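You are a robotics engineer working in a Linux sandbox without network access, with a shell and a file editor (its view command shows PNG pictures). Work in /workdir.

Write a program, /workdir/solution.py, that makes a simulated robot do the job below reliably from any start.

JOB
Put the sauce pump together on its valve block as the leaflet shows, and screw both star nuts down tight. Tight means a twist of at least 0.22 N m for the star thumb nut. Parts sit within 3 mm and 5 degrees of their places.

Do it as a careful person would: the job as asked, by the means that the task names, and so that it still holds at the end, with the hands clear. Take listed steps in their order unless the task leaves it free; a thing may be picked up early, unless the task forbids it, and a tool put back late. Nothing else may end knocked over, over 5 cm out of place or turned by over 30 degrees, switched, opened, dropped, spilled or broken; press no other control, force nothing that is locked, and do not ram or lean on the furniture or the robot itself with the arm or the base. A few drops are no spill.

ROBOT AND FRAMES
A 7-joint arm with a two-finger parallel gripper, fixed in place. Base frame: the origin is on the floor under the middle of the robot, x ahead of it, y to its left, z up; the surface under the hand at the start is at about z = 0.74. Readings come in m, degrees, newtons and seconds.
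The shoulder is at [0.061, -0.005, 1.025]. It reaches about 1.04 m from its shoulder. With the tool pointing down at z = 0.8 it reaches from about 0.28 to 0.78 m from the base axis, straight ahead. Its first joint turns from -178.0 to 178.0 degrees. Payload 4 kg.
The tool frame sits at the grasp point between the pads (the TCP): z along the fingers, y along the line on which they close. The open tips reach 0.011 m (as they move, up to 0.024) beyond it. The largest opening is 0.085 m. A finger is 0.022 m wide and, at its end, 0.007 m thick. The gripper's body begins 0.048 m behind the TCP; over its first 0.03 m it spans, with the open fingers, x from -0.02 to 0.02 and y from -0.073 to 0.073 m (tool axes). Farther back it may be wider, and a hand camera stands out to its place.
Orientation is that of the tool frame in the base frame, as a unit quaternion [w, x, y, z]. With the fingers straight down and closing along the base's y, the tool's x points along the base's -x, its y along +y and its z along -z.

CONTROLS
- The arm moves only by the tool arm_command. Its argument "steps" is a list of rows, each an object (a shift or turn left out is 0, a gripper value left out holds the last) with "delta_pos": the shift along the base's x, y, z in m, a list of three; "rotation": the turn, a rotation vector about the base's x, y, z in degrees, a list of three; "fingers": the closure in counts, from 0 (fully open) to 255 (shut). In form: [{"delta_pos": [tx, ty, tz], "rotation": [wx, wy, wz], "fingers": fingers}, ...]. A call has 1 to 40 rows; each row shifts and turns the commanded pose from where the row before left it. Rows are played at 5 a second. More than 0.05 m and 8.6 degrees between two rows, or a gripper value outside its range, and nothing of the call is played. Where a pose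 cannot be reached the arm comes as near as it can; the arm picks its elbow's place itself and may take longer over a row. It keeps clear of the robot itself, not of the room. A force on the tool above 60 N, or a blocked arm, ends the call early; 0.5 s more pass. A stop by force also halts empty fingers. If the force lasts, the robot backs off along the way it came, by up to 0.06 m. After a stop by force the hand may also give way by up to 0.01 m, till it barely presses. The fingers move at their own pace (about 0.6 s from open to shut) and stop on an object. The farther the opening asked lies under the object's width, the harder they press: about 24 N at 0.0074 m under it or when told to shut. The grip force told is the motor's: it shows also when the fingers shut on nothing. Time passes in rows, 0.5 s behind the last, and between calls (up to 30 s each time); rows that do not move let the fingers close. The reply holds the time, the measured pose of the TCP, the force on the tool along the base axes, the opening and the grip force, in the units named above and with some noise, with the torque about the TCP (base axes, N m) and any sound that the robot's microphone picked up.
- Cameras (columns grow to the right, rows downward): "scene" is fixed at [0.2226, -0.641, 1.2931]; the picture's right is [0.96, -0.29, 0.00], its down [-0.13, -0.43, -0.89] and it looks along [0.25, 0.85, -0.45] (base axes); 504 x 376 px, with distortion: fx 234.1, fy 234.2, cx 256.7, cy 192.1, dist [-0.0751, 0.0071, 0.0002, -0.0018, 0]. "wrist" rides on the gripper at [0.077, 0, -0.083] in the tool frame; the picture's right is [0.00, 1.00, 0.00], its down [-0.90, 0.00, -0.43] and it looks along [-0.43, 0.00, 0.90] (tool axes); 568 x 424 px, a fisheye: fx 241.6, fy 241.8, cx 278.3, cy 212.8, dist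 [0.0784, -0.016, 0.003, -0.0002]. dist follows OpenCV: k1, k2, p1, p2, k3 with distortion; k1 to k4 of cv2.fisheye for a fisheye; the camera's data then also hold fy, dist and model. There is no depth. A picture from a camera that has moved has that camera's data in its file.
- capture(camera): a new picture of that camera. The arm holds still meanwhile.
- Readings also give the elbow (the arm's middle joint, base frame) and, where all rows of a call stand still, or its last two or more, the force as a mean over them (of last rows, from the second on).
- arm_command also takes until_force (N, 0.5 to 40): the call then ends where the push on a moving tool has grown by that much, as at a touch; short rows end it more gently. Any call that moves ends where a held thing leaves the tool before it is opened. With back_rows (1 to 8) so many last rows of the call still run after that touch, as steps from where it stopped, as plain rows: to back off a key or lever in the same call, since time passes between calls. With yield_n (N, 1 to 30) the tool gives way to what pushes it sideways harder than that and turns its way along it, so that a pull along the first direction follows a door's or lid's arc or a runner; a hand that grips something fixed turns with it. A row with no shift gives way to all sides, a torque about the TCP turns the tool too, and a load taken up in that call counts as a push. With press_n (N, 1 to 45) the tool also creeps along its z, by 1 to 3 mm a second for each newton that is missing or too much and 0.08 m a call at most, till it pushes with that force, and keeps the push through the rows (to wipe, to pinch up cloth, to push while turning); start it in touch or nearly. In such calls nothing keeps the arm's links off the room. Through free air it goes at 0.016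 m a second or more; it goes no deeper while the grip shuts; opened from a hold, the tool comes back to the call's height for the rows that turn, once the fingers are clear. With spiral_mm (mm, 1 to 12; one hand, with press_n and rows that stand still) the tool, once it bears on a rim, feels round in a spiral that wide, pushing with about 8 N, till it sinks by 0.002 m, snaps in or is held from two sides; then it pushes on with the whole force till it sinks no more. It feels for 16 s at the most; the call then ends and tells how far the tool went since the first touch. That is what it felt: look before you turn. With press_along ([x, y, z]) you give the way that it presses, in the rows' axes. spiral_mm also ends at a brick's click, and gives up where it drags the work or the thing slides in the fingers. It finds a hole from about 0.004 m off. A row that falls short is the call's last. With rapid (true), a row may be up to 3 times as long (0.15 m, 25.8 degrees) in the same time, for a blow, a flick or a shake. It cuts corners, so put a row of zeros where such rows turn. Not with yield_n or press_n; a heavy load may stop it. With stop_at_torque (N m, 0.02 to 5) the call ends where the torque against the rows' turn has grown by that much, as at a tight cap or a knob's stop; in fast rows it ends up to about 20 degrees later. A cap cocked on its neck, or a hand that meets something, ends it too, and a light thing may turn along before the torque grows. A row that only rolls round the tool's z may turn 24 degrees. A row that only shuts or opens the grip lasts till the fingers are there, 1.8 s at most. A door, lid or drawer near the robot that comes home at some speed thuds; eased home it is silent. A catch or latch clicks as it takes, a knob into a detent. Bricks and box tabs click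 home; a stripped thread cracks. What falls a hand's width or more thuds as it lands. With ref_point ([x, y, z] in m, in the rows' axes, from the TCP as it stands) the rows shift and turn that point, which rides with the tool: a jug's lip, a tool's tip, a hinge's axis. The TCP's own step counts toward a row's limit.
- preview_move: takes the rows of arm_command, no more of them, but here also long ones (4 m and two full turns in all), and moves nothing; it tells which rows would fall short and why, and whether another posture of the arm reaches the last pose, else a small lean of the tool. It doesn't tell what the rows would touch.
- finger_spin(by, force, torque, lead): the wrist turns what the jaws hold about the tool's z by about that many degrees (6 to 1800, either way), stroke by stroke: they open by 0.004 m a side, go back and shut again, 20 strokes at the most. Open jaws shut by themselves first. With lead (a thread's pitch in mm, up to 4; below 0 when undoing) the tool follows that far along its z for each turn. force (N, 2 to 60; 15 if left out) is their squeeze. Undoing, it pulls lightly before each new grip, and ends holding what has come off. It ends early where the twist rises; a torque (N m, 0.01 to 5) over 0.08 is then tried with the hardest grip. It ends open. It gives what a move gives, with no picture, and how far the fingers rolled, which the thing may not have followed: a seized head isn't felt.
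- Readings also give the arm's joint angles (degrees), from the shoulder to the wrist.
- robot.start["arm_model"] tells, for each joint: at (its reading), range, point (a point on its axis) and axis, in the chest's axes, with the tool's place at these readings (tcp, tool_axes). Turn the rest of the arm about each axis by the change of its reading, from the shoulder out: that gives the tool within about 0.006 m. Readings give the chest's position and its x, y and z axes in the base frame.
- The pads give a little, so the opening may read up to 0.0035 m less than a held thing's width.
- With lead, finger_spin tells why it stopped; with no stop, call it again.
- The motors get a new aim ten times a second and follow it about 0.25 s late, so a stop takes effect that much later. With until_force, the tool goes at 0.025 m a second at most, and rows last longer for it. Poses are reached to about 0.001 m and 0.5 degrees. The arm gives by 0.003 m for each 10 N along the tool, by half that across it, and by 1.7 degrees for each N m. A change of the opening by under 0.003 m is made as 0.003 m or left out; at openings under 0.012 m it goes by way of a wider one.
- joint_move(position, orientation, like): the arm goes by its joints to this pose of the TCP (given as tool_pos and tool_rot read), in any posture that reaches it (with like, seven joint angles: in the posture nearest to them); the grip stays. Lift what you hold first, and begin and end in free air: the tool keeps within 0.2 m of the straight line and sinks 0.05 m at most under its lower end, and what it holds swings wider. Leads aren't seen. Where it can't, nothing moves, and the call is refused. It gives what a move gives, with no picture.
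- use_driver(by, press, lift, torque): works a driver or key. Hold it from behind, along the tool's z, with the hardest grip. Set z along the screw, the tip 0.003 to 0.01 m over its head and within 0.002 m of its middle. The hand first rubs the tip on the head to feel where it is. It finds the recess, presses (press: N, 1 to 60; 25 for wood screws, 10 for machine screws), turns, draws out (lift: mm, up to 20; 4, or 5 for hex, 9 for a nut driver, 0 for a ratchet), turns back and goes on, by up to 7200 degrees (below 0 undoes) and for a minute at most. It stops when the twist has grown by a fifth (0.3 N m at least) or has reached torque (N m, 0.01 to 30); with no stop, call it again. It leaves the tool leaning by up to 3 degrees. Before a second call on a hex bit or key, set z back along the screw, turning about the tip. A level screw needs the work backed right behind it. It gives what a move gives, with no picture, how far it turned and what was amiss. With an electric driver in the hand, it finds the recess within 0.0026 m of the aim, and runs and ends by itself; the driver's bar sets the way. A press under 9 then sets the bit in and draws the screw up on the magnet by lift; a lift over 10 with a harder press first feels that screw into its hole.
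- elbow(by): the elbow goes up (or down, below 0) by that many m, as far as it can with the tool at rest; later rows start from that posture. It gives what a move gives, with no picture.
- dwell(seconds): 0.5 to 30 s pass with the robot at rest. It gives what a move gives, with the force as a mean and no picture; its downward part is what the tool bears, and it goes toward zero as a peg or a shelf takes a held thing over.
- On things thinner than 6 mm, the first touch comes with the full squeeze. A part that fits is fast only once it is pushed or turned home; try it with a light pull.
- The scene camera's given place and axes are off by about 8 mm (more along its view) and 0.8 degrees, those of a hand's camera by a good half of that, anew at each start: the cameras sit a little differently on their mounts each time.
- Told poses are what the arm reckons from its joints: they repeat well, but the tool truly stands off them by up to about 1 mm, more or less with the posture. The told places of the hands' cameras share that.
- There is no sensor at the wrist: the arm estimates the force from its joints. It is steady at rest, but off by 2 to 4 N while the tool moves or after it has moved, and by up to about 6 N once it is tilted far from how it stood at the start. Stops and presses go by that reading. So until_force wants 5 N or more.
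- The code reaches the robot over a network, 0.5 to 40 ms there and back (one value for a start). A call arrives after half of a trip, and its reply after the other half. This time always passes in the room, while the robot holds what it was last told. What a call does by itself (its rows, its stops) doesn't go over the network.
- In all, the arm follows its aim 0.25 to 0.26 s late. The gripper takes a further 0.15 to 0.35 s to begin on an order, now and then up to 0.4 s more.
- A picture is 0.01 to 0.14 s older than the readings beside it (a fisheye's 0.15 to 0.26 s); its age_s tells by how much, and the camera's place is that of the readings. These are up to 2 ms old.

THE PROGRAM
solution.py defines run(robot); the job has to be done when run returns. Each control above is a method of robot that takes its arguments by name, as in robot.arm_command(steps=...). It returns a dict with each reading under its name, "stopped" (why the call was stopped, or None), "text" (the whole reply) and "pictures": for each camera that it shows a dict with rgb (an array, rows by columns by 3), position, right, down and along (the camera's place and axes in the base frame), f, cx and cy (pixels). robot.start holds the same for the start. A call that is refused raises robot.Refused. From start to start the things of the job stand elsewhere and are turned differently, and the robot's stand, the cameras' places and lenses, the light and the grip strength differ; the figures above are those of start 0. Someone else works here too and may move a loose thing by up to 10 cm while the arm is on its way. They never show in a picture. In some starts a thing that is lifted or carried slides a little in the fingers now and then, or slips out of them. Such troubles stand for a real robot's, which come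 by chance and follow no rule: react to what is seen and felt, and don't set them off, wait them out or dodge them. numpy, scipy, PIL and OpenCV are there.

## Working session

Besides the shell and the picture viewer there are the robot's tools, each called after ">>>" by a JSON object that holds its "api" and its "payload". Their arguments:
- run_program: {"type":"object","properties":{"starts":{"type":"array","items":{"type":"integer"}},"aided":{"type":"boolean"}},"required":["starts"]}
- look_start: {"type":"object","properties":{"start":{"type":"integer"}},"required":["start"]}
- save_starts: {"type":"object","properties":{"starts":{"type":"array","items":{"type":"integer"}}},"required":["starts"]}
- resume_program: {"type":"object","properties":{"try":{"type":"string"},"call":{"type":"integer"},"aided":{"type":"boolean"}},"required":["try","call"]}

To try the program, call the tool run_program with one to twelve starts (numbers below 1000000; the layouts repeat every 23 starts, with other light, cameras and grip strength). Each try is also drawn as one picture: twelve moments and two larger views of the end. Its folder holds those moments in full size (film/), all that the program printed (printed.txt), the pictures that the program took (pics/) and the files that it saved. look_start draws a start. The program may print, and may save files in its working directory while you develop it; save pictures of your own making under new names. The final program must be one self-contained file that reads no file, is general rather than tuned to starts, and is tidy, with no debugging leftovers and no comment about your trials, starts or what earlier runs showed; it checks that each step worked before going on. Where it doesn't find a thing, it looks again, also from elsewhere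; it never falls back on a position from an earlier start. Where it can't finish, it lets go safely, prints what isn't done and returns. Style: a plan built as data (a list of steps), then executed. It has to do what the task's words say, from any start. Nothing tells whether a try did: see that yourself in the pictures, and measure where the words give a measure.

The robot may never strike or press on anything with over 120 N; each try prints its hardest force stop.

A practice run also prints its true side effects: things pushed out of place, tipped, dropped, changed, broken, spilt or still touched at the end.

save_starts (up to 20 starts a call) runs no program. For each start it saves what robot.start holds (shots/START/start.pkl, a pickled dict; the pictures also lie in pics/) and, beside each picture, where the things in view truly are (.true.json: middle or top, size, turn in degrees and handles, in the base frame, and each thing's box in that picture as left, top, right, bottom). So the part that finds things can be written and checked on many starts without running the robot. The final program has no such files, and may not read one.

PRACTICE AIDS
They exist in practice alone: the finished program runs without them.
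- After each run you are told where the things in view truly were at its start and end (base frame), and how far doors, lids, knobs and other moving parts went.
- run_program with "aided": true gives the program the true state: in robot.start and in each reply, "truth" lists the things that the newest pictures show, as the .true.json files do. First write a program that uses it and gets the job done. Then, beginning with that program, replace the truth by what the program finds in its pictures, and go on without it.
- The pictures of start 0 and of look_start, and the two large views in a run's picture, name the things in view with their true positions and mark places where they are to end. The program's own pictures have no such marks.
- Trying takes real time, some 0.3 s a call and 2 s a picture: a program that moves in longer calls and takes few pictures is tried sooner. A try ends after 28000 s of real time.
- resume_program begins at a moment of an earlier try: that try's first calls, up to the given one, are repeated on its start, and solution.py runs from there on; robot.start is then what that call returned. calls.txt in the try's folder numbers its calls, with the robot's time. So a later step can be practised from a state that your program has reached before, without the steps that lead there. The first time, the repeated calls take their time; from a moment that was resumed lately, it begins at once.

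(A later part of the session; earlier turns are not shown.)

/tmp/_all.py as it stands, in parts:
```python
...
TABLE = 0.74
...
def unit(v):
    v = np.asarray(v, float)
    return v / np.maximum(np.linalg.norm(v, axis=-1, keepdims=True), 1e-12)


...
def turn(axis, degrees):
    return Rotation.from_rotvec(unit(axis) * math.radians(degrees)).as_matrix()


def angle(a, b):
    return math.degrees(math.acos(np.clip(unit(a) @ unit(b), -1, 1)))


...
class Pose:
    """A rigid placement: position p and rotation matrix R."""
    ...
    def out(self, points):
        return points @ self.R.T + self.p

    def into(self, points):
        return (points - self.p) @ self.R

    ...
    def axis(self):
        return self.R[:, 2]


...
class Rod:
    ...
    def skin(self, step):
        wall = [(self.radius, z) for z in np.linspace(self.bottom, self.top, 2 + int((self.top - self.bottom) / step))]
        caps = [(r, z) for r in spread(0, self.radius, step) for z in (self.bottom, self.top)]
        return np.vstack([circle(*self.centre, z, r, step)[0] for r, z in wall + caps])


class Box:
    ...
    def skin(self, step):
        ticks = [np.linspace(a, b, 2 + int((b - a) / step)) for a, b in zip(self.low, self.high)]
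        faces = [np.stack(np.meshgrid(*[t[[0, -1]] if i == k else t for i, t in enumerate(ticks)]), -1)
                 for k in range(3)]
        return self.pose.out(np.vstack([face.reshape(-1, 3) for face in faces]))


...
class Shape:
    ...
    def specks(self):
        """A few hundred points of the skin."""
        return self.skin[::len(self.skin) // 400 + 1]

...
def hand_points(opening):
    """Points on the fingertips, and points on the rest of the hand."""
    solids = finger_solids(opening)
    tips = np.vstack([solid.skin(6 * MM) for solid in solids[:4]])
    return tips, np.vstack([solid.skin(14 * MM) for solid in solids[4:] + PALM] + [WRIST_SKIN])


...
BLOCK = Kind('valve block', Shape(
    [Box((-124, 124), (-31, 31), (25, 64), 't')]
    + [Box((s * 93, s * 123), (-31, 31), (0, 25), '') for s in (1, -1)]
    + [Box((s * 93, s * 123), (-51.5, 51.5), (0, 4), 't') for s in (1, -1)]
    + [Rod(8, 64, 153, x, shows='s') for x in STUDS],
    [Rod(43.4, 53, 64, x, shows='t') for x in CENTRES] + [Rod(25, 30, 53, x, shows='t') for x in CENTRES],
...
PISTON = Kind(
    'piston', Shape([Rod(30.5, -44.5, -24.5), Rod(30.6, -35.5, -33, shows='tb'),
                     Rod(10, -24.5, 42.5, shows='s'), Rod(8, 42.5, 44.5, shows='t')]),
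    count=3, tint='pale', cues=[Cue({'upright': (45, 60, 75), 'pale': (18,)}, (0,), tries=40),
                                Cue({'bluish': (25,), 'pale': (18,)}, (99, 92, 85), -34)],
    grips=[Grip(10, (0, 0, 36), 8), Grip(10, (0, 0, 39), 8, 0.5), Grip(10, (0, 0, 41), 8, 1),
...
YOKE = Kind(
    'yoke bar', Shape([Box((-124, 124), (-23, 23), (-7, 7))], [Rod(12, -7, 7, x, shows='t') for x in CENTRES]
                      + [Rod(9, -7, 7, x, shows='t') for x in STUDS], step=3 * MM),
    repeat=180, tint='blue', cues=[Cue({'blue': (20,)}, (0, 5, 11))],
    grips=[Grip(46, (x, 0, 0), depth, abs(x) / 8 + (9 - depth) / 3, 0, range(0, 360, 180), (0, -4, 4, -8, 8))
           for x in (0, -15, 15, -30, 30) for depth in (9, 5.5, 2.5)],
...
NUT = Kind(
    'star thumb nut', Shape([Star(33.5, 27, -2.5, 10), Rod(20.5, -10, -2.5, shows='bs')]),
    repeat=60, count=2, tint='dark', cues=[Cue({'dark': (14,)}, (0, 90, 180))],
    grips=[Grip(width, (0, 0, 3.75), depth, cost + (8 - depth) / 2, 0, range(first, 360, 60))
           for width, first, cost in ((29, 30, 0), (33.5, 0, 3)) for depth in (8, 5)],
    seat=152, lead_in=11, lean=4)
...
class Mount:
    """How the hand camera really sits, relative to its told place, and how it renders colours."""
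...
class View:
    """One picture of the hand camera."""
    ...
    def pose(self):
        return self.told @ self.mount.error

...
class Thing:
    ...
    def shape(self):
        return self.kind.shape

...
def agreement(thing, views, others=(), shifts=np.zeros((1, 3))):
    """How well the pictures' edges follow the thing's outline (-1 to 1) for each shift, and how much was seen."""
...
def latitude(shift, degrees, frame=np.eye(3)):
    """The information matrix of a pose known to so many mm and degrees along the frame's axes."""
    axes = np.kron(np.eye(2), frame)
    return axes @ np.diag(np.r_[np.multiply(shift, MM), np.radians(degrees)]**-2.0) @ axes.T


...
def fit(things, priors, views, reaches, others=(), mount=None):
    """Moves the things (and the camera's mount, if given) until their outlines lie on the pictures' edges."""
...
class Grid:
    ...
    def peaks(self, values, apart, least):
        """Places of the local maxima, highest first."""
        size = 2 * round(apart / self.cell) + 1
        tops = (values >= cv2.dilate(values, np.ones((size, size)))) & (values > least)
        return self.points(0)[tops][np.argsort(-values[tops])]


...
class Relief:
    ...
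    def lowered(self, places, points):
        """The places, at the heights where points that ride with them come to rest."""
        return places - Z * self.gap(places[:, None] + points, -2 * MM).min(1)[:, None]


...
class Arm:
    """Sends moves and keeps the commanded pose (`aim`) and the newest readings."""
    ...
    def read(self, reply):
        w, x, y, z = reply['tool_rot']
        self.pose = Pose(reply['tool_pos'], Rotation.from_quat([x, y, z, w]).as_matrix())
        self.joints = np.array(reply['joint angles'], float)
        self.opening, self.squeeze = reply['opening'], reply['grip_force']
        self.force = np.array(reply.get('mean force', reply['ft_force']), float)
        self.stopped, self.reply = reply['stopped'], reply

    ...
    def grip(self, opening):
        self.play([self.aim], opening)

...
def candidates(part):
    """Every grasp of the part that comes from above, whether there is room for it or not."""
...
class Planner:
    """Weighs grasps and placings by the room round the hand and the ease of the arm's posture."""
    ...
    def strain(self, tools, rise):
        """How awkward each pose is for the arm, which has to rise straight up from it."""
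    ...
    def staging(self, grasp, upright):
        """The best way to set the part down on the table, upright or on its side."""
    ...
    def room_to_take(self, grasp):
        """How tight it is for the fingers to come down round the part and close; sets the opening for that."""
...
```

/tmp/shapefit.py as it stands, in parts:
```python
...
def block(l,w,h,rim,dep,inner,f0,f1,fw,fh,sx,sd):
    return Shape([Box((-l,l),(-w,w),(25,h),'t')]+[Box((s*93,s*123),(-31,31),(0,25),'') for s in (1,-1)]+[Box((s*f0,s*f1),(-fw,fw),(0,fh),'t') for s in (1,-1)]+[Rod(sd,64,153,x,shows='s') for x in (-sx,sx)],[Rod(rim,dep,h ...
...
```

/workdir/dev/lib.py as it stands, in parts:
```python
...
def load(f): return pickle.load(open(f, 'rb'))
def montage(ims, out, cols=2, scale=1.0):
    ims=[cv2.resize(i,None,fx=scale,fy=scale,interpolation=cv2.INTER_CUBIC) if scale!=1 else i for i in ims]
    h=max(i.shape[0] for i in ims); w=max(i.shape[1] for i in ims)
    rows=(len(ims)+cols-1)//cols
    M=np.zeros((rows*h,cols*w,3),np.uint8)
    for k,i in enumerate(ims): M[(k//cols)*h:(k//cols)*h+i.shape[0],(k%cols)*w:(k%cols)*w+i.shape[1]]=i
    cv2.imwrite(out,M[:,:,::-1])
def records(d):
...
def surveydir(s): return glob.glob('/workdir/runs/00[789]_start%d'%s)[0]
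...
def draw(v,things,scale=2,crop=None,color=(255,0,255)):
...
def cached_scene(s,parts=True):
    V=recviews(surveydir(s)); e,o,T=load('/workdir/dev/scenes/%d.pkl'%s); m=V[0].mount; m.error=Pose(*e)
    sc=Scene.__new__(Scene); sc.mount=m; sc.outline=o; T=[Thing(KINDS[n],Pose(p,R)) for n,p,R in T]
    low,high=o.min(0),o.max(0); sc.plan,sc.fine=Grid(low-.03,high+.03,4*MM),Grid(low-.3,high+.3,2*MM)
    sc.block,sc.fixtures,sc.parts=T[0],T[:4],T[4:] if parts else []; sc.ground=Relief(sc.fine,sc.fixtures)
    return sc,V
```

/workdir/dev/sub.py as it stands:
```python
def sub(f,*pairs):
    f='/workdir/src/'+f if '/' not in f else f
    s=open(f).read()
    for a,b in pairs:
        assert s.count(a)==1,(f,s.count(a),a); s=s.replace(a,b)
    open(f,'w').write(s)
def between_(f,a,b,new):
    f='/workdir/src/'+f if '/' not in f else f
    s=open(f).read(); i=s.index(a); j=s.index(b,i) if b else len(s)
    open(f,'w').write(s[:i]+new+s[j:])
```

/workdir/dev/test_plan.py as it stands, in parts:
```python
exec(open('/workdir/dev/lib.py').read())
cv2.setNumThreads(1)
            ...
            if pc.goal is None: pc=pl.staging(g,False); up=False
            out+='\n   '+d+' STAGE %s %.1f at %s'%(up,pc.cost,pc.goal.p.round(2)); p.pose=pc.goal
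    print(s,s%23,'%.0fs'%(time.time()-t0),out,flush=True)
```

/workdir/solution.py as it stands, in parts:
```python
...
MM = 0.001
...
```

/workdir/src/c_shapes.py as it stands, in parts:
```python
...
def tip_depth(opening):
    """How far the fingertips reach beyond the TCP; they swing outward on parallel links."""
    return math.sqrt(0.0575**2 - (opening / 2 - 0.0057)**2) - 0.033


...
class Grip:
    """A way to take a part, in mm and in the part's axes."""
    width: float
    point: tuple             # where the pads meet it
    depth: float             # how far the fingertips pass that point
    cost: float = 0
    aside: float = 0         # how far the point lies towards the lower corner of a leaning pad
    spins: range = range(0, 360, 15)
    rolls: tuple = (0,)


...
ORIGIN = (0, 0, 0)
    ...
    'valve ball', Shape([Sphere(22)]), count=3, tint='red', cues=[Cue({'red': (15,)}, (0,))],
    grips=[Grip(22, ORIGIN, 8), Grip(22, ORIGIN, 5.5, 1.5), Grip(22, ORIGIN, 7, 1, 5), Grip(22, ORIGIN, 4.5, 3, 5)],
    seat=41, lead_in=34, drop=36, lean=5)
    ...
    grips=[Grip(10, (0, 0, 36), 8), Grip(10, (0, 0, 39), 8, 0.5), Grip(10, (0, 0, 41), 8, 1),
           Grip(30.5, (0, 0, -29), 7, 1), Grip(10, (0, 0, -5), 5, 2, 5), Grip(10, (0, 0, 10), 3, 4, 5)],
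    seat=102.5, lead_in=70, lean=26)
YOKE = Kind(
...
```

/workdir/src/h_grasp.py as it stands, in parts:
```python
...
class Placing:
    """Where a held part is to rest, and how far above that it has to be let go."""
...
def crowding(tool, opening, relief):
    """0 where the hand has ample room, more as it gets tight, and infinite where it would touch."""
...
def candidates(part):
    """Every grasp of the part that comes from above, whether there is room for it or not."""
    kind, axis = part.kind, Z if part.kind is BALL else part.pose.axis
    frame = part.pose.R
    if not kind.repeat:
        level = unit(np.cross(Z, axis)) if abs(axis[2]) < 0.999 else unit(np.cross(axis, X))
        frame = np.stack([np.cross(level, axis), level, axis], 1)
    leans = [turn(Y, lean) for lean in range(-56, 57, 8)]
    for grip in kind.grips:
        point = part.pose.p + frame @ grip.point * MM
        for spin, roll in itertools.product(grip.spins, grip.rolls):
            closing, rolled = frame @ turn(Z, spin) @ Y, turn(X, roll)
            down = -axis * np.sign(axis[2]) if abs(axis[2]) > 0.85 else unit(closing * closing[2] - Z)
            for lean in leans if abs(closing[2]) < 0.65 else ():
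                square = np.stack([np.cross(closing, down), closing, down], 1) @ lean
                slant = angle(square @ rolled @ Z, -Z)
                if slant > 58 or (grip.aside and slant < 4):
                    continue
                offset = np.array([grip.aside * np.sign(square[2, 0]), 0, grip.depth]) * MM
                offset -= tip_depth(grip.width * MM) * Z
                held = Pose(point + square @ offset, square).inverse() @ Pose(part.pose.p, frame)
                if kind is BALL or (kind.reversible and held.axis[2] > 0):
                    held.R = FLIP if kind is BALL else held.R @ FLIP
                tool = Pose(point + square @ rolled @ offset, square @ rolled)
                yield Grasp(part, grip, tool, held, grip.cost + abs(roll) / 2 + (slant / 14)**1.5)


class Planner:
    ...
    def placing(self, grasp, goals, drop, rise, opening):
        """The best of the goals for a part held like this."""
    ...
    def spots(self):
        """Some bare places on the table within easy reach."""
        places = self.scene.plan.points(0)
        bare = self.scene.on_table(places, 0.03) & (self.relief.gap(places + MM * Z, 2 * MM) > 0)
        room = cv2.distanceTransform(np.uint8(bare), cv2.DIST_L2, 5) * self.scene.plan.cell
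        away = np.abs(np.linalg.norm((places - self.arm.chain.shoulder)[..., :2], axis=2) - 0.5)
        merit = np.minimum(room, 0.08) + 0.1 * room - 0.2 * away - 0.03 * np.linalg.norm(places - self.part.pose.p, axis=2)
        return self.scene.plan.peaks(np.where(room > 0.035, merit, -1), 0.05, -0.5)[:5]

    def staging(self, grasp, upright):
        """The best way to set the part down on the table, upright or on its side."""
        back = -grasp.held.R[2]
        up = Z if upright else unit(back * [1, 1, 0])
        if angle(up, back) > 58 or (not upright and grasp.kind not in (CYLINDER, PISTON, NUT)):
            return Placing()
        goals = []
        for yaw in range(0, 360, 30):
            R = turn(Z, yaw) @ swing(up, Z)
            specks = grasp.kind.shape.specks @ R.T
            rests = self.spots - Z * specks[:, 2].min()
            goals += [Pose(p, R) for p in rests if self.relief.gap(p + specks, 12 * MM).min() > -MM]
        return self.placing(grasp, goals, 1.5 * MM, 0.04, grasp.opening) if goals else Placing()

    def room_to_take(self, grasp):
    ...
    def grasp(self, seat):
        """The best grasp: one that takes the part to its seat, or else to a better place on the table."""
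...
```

View /workdir/view/a.png

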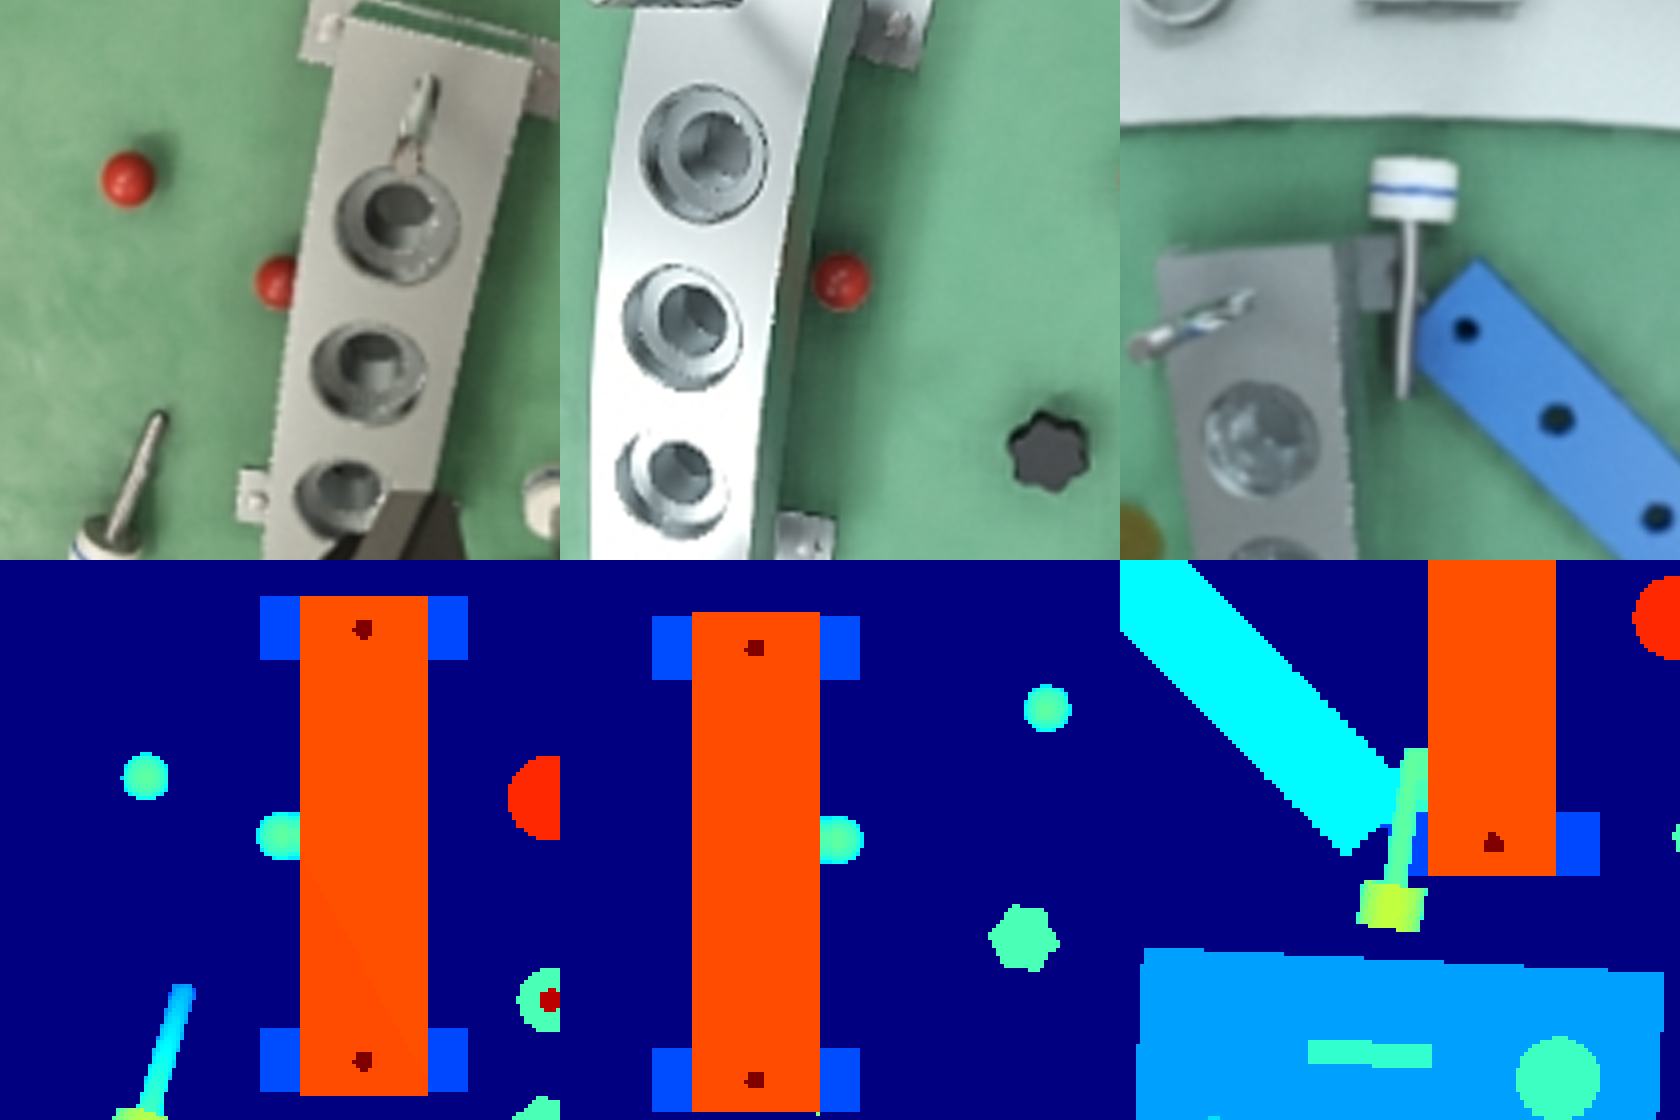

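```bash
cd /workdir; python3 - <<'E'
exec(open('/workdir/dev/lib.py').read())
class R:
    def __init__(s,st): s.start=st
for s in (29,34,27,38):
    sc,V=cached_scene(s); arm=Arm(R(records(surveydir(s))[0][2]))
    p=[p for p in sc.parts if p.kind is PISTON and p.pose.axis[2]<.5][0]
    print(s,p.pose.p,p.pose.axis,'low',p.skin[:,2].min()-TABLE)
    pl=Planner(arm,sc,p)
    for g in candidates(p):
        if abs(g.tool.R[2,1])<0.01 and angle(g.held.axis,-Z)<58:
            tips,body=(g.tool.out(x) for x in hand_points(round(g.width,3)))
            print('  grip',PISTON.grips.index(g.grip),'slant %.0f rel %.0f'%(angle(g.tool.axis,-Z),angle(g.held.axis,-Z)),'strain %.1f'%pl.strain([g.tool],.045)[0],'room',pl.room_to_take(g),'low %.1f %.1f'%((tips[:,2].min()-TABLE)*1000,(body[:,2].min()-TABLE)*1000),'stage %.1f'%pl.staging(g,True).cost) if g.tool.R[2,0]>0 and s in (29,34) else 0
E
```

```text
29 [0.543  0.0073 0.7512] [ 0.2775  0.9484 -0.1537] low -0.0001888463338626245
  grip 0 slant 48 rel 51 strain 2.0 room inf low -7.9 15.9 stage 0.5
  grip 0 slant 56 rel 43 strain 2.5 room inf low -7.9 10.2 stage 0.4
  grip 1 slant 48 rel 51 strain 1.9 room inf low -8.3 15.4 stage 0.5
  grip 1 slant 56 rel 43 strain 2.6 room inf low -8.4 9.7 stage 0.4
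  grip 2 slant 48 rel 51 strain 2.0 room inf low -8.6 15.1 stage 0.5
  grip 2 slant 56 rel 43 strain 2.6 room inf low -8.7 9.4 stage 0.4
  grip 3 slant 48 rel 51 strain 2.0 room inf low 2.8 25.9 stage inf
  grip 3 slant 56 rel 43 strain inf room inf low 2.6 20.2 stage 0.4
  grip 4 slant 48 rel 51 strain 2.0 room inf low 4.2 27.9 stage 0.5
  grip 4 slant 56 rel 43 strain inf room inf low 4.2 22.3 stage 0.4
  grip 5 slant 48 rel 51 strain 2.0 room inf low 3.2 26.9 stage 0.5
  grip 5 slant 56 rel 43 strain inf room inf low 3.0 21.1 stage 0.4
34 [ 0.5983 -0.392   0.7521] [ 0.0534 -0.9868 -0.153 ] low 0.0007200706526582223
  grip 0 slant 48 rel 51 strain inf room inf low -7.0 16.8 stage 0.4
  grip 0 slant 56 rel 43 strain inf room inf low -7.0 11.1 stage 0.3
  grip 1 slant 48 rel 51 strain inf room inf low -7.4 16.3 stage 0.4
  grip 1 slant 56 rel 43 strain inf room inf low -7.5 10.6 stage 0.3
  grip 2 slant 48 rel 51 strain inf room inf low -7.7 16.0 stage 0.4
  grip 2 slant 56 rel 43 strain inf room inf low -7.8 10.3 stage 0.3
  grip 3 slant 48 rel 51 strain inf room 0 low 3.6 26.8 stage inf
  grip 3 slant 56 rel 43 strain inf room 0 low 3.5 21.0 stage 0.4
  grip 4 slant 48 rel 51 strain inf room 0 low 5.0 28.8 stage 0.4
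  grip 4 slant 56 rel 43 strain inf room 0 low 5.1 23.2 stage 0.4
  grip 5 slant 48 rel 51 strain inf room 0 low 4.1 27.8 stage 0.4
  grip 5 slant 56 rel 43 strain inf room 0 low 3.9 22.0 stage 0.3
27 [ 0.3897 -0.1674  0.7527] [-0.9786  0.176  -0.1064] low 0.00015220027101192635
38 [ 0.7587 -0.2365  0.7547] [ 0.9817  0.1864 -0.0401] low 0.00047242746804243563
```

```bash
cd /workdir; python3 - <<'E'
exec(open('/workdir/dev/sub.py').read())
sub('c_shapes.py',
("    aside: float = 0         # how far the point lies towards the lower corner of a leaning pad\n","    aside: float = 0         # how far the point lies off the middle of the pads, either way\n"),
("Grip(22, ORIGIN, 4.5, 3, 5)],","Grip(22, ORIGIN, 4.5, 3, 6)],"),
("""           Grip(30.5, (0, 0, -29), 7, 1), Grip(10, (0, 0, -5), 5, 2, 5), Grip(10, (0, 0, 10), 3, 4, 5)],
""","""           Grip(30.5, (0, 0, -28), 7, 1), Grip(30.5, (0, 0, -35), 8, 1), Grip(30.5, (0, 0, -40), 6, 3),
           Grip(10, (0, 0, -5), 6, 1.5, 4), Grip(10, (0, 0, 10), 4, 4, 5)],
"""))
sub('h_grasp.py',
("        for spin, roll in itertools.product(grip.spins, grip.rolls):","        for spin, roll, aside in itertools.product(grip.spins, grip.rolls, {grip.aside, -grip.aside}):"),
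("                if slant > 58 or (grip.aside and slant < 4):","                if slant > 58:"),
("""                offset = np.array([grip.aside * np.sign(square[2, 0]), 0, grip.depth]) * MM
                offset -= tip_depth(grip.width * MM) * Z
""","""                offset = np.array([aside, 0, grip.depth]) * MM - tip_depth(grip.width * MM) * Z
"""),
("""        away = np.abs(np.linalg.norm((places - self.arm.chain.shoulder)[..., :2], axis=2) - 0.5)
        merit = np.minimum(room, 0.08) + 0.1 * room - 0.2 * away - 0.03 * np.linalg.norm(places - self.part.pose.p, axis=2)
        return self.scene.plan.peaks(np.where(room > 0.035, merit, -1), 0.05, -0.5)[:5]
""","""        reach = np.linalg.norm((places - self.arm.chain.shoulder)[..., :2], axis=2)
        merit = np.minimum(room, 0.09) - 0.03 * np.linalg.norm(places - self.scene.block.pose.p, axis=2)
        return self.scene.plan.peaks(np.where((room > 0.035) & (abs(reach - 0.48) < 0.15), merit, -1), 0.04, -0.5)[:4]

    def can_be_stood_up(self, lying):
        \"\"\"Whether the hand could later take a part that lies like this at a slant.\"\"\"
        down, level = -unit(lying.axis + 0.9 * Z), np.cross(Z, lying.axis)
        tool = Pose(lying.p - 0.035 * down, np.stack([np.cross(level, down), level, down], 1))
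        return self.strain([tool], 0.045)[0] < 4 and crowding(tool, 0.05, self.relief) == 0
"""),
("""        return self.placing(grasp, goals, 1.5 * MM, 0.04, grasp.opening) if goals else Placing()
""","""        if not upright:
            goals = [goal for goal in goals if self.can_be_stood_up(goal)] or goals
        return self.placing(grasp, goals, 1.5 * MM, 0.04, grasp.opening) if goals else Placing()
"""))
sub('/workdir/dev/test_plan.py',("pc.goal.p.round(2)); p.pose=pc.goal","pc.goal.p.round(2)); p.pose=pc.goal\n            if not up and kind is PISTON:\n                R_=turn(np.cross(Z,p.pose.axis),9)@p.pose.R; p.pose=Pose(sc.ground.lowered(p.pose.p[None],p.shape.specks@R_.T)[0],R_)"))
E
(OMP_NUM_THREADS=1 python3 dev/test_plan.py $(seq 23 34) > /tmp/a.txt 2>&1 &  OMP_NUM_THREADS=1 python3 dev/test_plan.py $(seq 35 45) > /tmp/b.txt 2>&1; wait); cat /tmp/a.txt /tmp/b.txt | grep -v "nut.*tilt0"
```

```text
23 0 4s 
24 1 5s 
25 2 4s 
26 3 4s 
27 4 26s 
   ring r0.78 tilt0 cost 17.4 slant 16 grip 1 open 60 crowd 0.0 STAGE True 0.1 at [0.45 0.26 0.74]
   ring r0.47 tilt0 cost 0.3 slant 0 grip 0 open 60 crowd 0.0 seat 0.2
   piston r0.37 tilt96 cost 32.9 slant 8 grip 3 open 48 crowd 0.0 STAGE False 0.5 at [ 0.44 -0.39  0.76]
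   piston r0.54 tilt99 cost 20.8 slant 48 grip 6 open 46 crowd 0.0 STAGE True 0.8 at [0.45 0.24 0.78]
   piston r0.46 tilt0 cost 0.2 slant 0 grip 0 open 28 crowd 0.0 seat 0.1
   bar r0.57 tilt10 cost 8.1 slant 13 grip 5 open 64 crowd 1.5 seat 0.6
28 5 4s 
   bar r0.50 tilt11 cost 7.8 slant 14 grip 2 open 64 crowd 1.5 seat 0.3
29 6 20s 
   ball r0.56 tilt0 cost 11.2 slant 16 grip 3 open 32 crowd 4.0 seat 0.3
   piston r0.48 tilt99 cost 31.6 slant 0 grip 3 open 48 crowd 0.0 STAGE False 0.1 at [0.52 0.12 0.76]
   piston r0.48 tilt99 cost 22.9 slant 48 grip 6 open 46 crowd 0.0 STAGE True 0.7 at [0.52 0.12 0.78]
   piston r0.48 tilt0 cost 0.1 slant 0 grip 0 open 28 crowd 0.0 seat 0.1
30 7 18s 
   cylinder r0.58 tilt89 cost 10.3 slant 56 grip 1 open 76 crowd 0.0 seat 1.0
   cylinder r0.76 tilt89 cost 20.7 slant 40 grip 1 open 66 crowd 0.0 STAGE True 0.3 at [-0.28 -0.5   0.78]
   cylinder r0.60 tilt0 cost 0.0 slant 0 grip 0 open 58 crowd 0.0 seat 0.0
31 8 5s 
   ball r0.56 tilt0 cost 9.4 slant 16 grip 3 open 32 crowd 4.0 seat 0.2
32 9 5s 
33 10 4s 
34 11 29s 
   cylinder r0.73 tilt91 cost 32.9 slant 15 grip 2 open 66 crowd 0.0 STAGE False 0.1 at [ 0.51 -0.38  0.76]
   cylinder r0.59 tilt90 cost 13.9 slant 56 grip 2 open 58 crowd 0.0 seat 1.9
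   piston r0.67 tilt99 cost 31.6 slant 0 grip 4 open 48 crowd 0.0 STAGE False 0.1 at [0.47 0.12 0.76]
   piston r0.43 tilt99 cost 24.0 slant 48 grip 6 open 36 crowd 0.0 STAGE True 0.6 at [ 0.56 -0.38  0.78]
   piston r0.63 tilt0 cost 0.1 slant 0 grip 0 open 28 crowd 0.0 seat 0.0
35 12 20s 
   cylinder r0.78 tilt90 cost 21.4 slant 40 grip 1 open 66 crowd 0.0 STAGE True 0.8 at [0.66 0.07 0.78]
   cylinder r0.60 tilt0 cost 0.3 slant 0 grip 0 open 58 crowd 0.0 seat 0.2
   piston r0.44 tilt90 cost 33.9 slant 16 grip 4 open 48 crowd 1.5 STAGE False 0.1 at [ 0.38 -0.42  0.76]
   piston r0.53 tilt99 cost 22.7 slant 48 grip 6 open 46 crowd 0.0 STAGE True 0.9 at [0.4  0.23 0.78]
   piston r0.41 tilt0 cost 0.1 slant 0 grip 0 open 28 crowd 0.0 seat 0.0
36 13 5s 
37 14 4s 
   bar r0.74 tilt5 cost 6.3 slant 7 grip 1 open 64 crowd 0.0 seat 0.2
38 15 24s 
   piston r0.74 tilt92 cost 31.9 slant 16 grip 0 open 28 crowd 0.0 STAGE False 0.0 at [ 0.52 -0.18  0.76]
   piston r0.49 tilt99 cost 22.8 slant 48 grip 6 open 36 crowd 0.0 STAGE True 0.6 at [0.53 0.42 0.78]
   piston r0.63 tilt0 cost 0.0 slant 0 grip 0 open 28 crowd 0.0 seat 0.0
39 16 9s 
   cylinder r0.80 tilt88 cost 17.3 slant 40 grip 0 open 66 crowd 0.0 STAGE True 0.0 at [ 0.63 -0.27  0.78]
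   cylinder r0.63 tilt0 cost 0.0 slant 0 grip 0 open 58 crowd 0.0 seat 0.0
40 17 15s 
   cylinder r0.51 tilt90 cost 16.5 slant 32 grip 0 open 66 crowd 0.0 STAGE True 0.2 at [ 0.44 -0.31  0.78]
   cylinder r0.49 tilt0 cost 0.3 slant 0 grip 0 open 58 crowd 0.0 seat 0.2
41 18 5s 
42 19 5s 
   ring r0.76 tilt0 cost 8.4 slant 8 grip 1 open 52 crowd 1.5 seat 0.2
43 20 5s 
   ball r0.92 tilt0 cost 7.4 slant 40 grip 2 open 40 crowd 0.0 seat 0.0
   ball r0.93 tilt0 cost 8.5 slant 48 grip 2 open 40 crowd 0.0 seat 0.1
44 21 4s 
45 22 9s 
   ball r0.90 tilt0 cost 7.4 slant 40 grip 2 open 40 crowd 0.0 seat 0.4
   ring r0.81 tilt0 cost 17.9 slant 24 grip 1 open 60 crowd 0.0 STAGE True 0.6 at [ 0.56 -0.24  0.74]
   ring r0.56 tilt0 cost 0.6 slant 0 grip 0 open 60 crowd 0.0 seat 0.4
   cylinder r0.87 tilt0 cost 6.7 slant 32 grip 0 open 66 crowd 0.0 seat 1.8
   nut r0.50 tilt91 cost 22.8 slant 40 grip 3 open 52 crowd 0.0 STAGE True 0.0 at [ 0.63 -0.22  0.75]
```

```bash
cd /workdir; python3 - <<'E'
exec(open('/workdir/dev/lib.py').read())
m=Mount(); m.error=Pose([.0047,.0046,-.0015],Rotation.from_rotvec(np.radians([-.1,.4,.24])).as_matrix())
def V(k):
    e=load('runs/006_start0/e%d.pkl'%k); return View(e['pic'],m,Pose(e['p'],e['R']),e['opening'])
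blk=Thing(BLOCK,Pose([.6452,.1194,.74],turn(Z,90.06)))
yk=Thing(YOKE,blk.pose@Pose([0,0,.135]))
ims=[]
for k in (19,20):
    v=V(k); best=None
    for yaw in range(0,60,10):
      for z in (.152,.156,.160):
        n=Thing(NUT,blk.pose@Pose([-.108,0,z],turn(Z,yaw))); fit([n],[latitude((.1,.1,3),(.1,.1,10))],[v],(3,2,1.5,1),[yk]); n.score=agreement(n,[v],[yk])[0][0]
        if best is None or n.score>best.score: best=n
    print(k,blk.pose.into(best.pose.p)*1000,best.score)
    ims.append(draw(v,[best,yk],3,(best.pose.p,(90,90))))
montage(ims,'view/a.png',2)
E
grep -n "seat\|^in\|^on" runs/006_start0/log.txt | cut -c1-120
```

```text
19 [-107.7161   -0.0028  149.8739] 0.5198669842950329
20 [-107.932    -0.0535  153.0016] 0.7440372264817823
37:seat [0.6452 0.1195 0.8702] F [-1.1, 0.5, 0.4] T [0.09, -0.25, 0.06] o 0.0397 19.9 stopped in row 13: the force on th
39:seat [0.6452 0.1199 0.8699] F [-1.5, 0.0, 0.3] T [0.15, -0.25, 0.04] o 0.0397 19.6 stopped in row 13: the force on th
48:in [0.6451 0.1197 0.9297] F [-0.5, 0.8, 0.4] T [-0.06, -0.13, 0.05] o 0.0099 23.7 None {}
50:in [0.6451 0.1197 0.9195] F [-0.3, 1.6, 0.1] T [-0.09, -0.04, 0.05] o 0.0099 23.5 None {}
52:in [0.6452 0.1192 0.9051] F [-0.8, 0.6, -0.5] T [0.08, -0.24, 0.02] o 0.0099 24.2 None {}
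54:in [0.646  0.1198 0.8969] F [-2.6, 0.6, 10.6] T [-0.04, -0.04, 0.04] o 0.0096 23.9 None {}
64:on [0.6456 0.1197 0.8905] F [-1.6, 0.0, -1.8] T [0.19, -0.27, 0.13] o 0.0461 24.1 stopped in row 24: the force on the
66:on [0.6459 0.1197 0.8905] F [-1.9, 0.0, -0.1] T [0.14, -0.27, 0.12] o 0.0461 23.8 stopped in row 5: the force on the 
```

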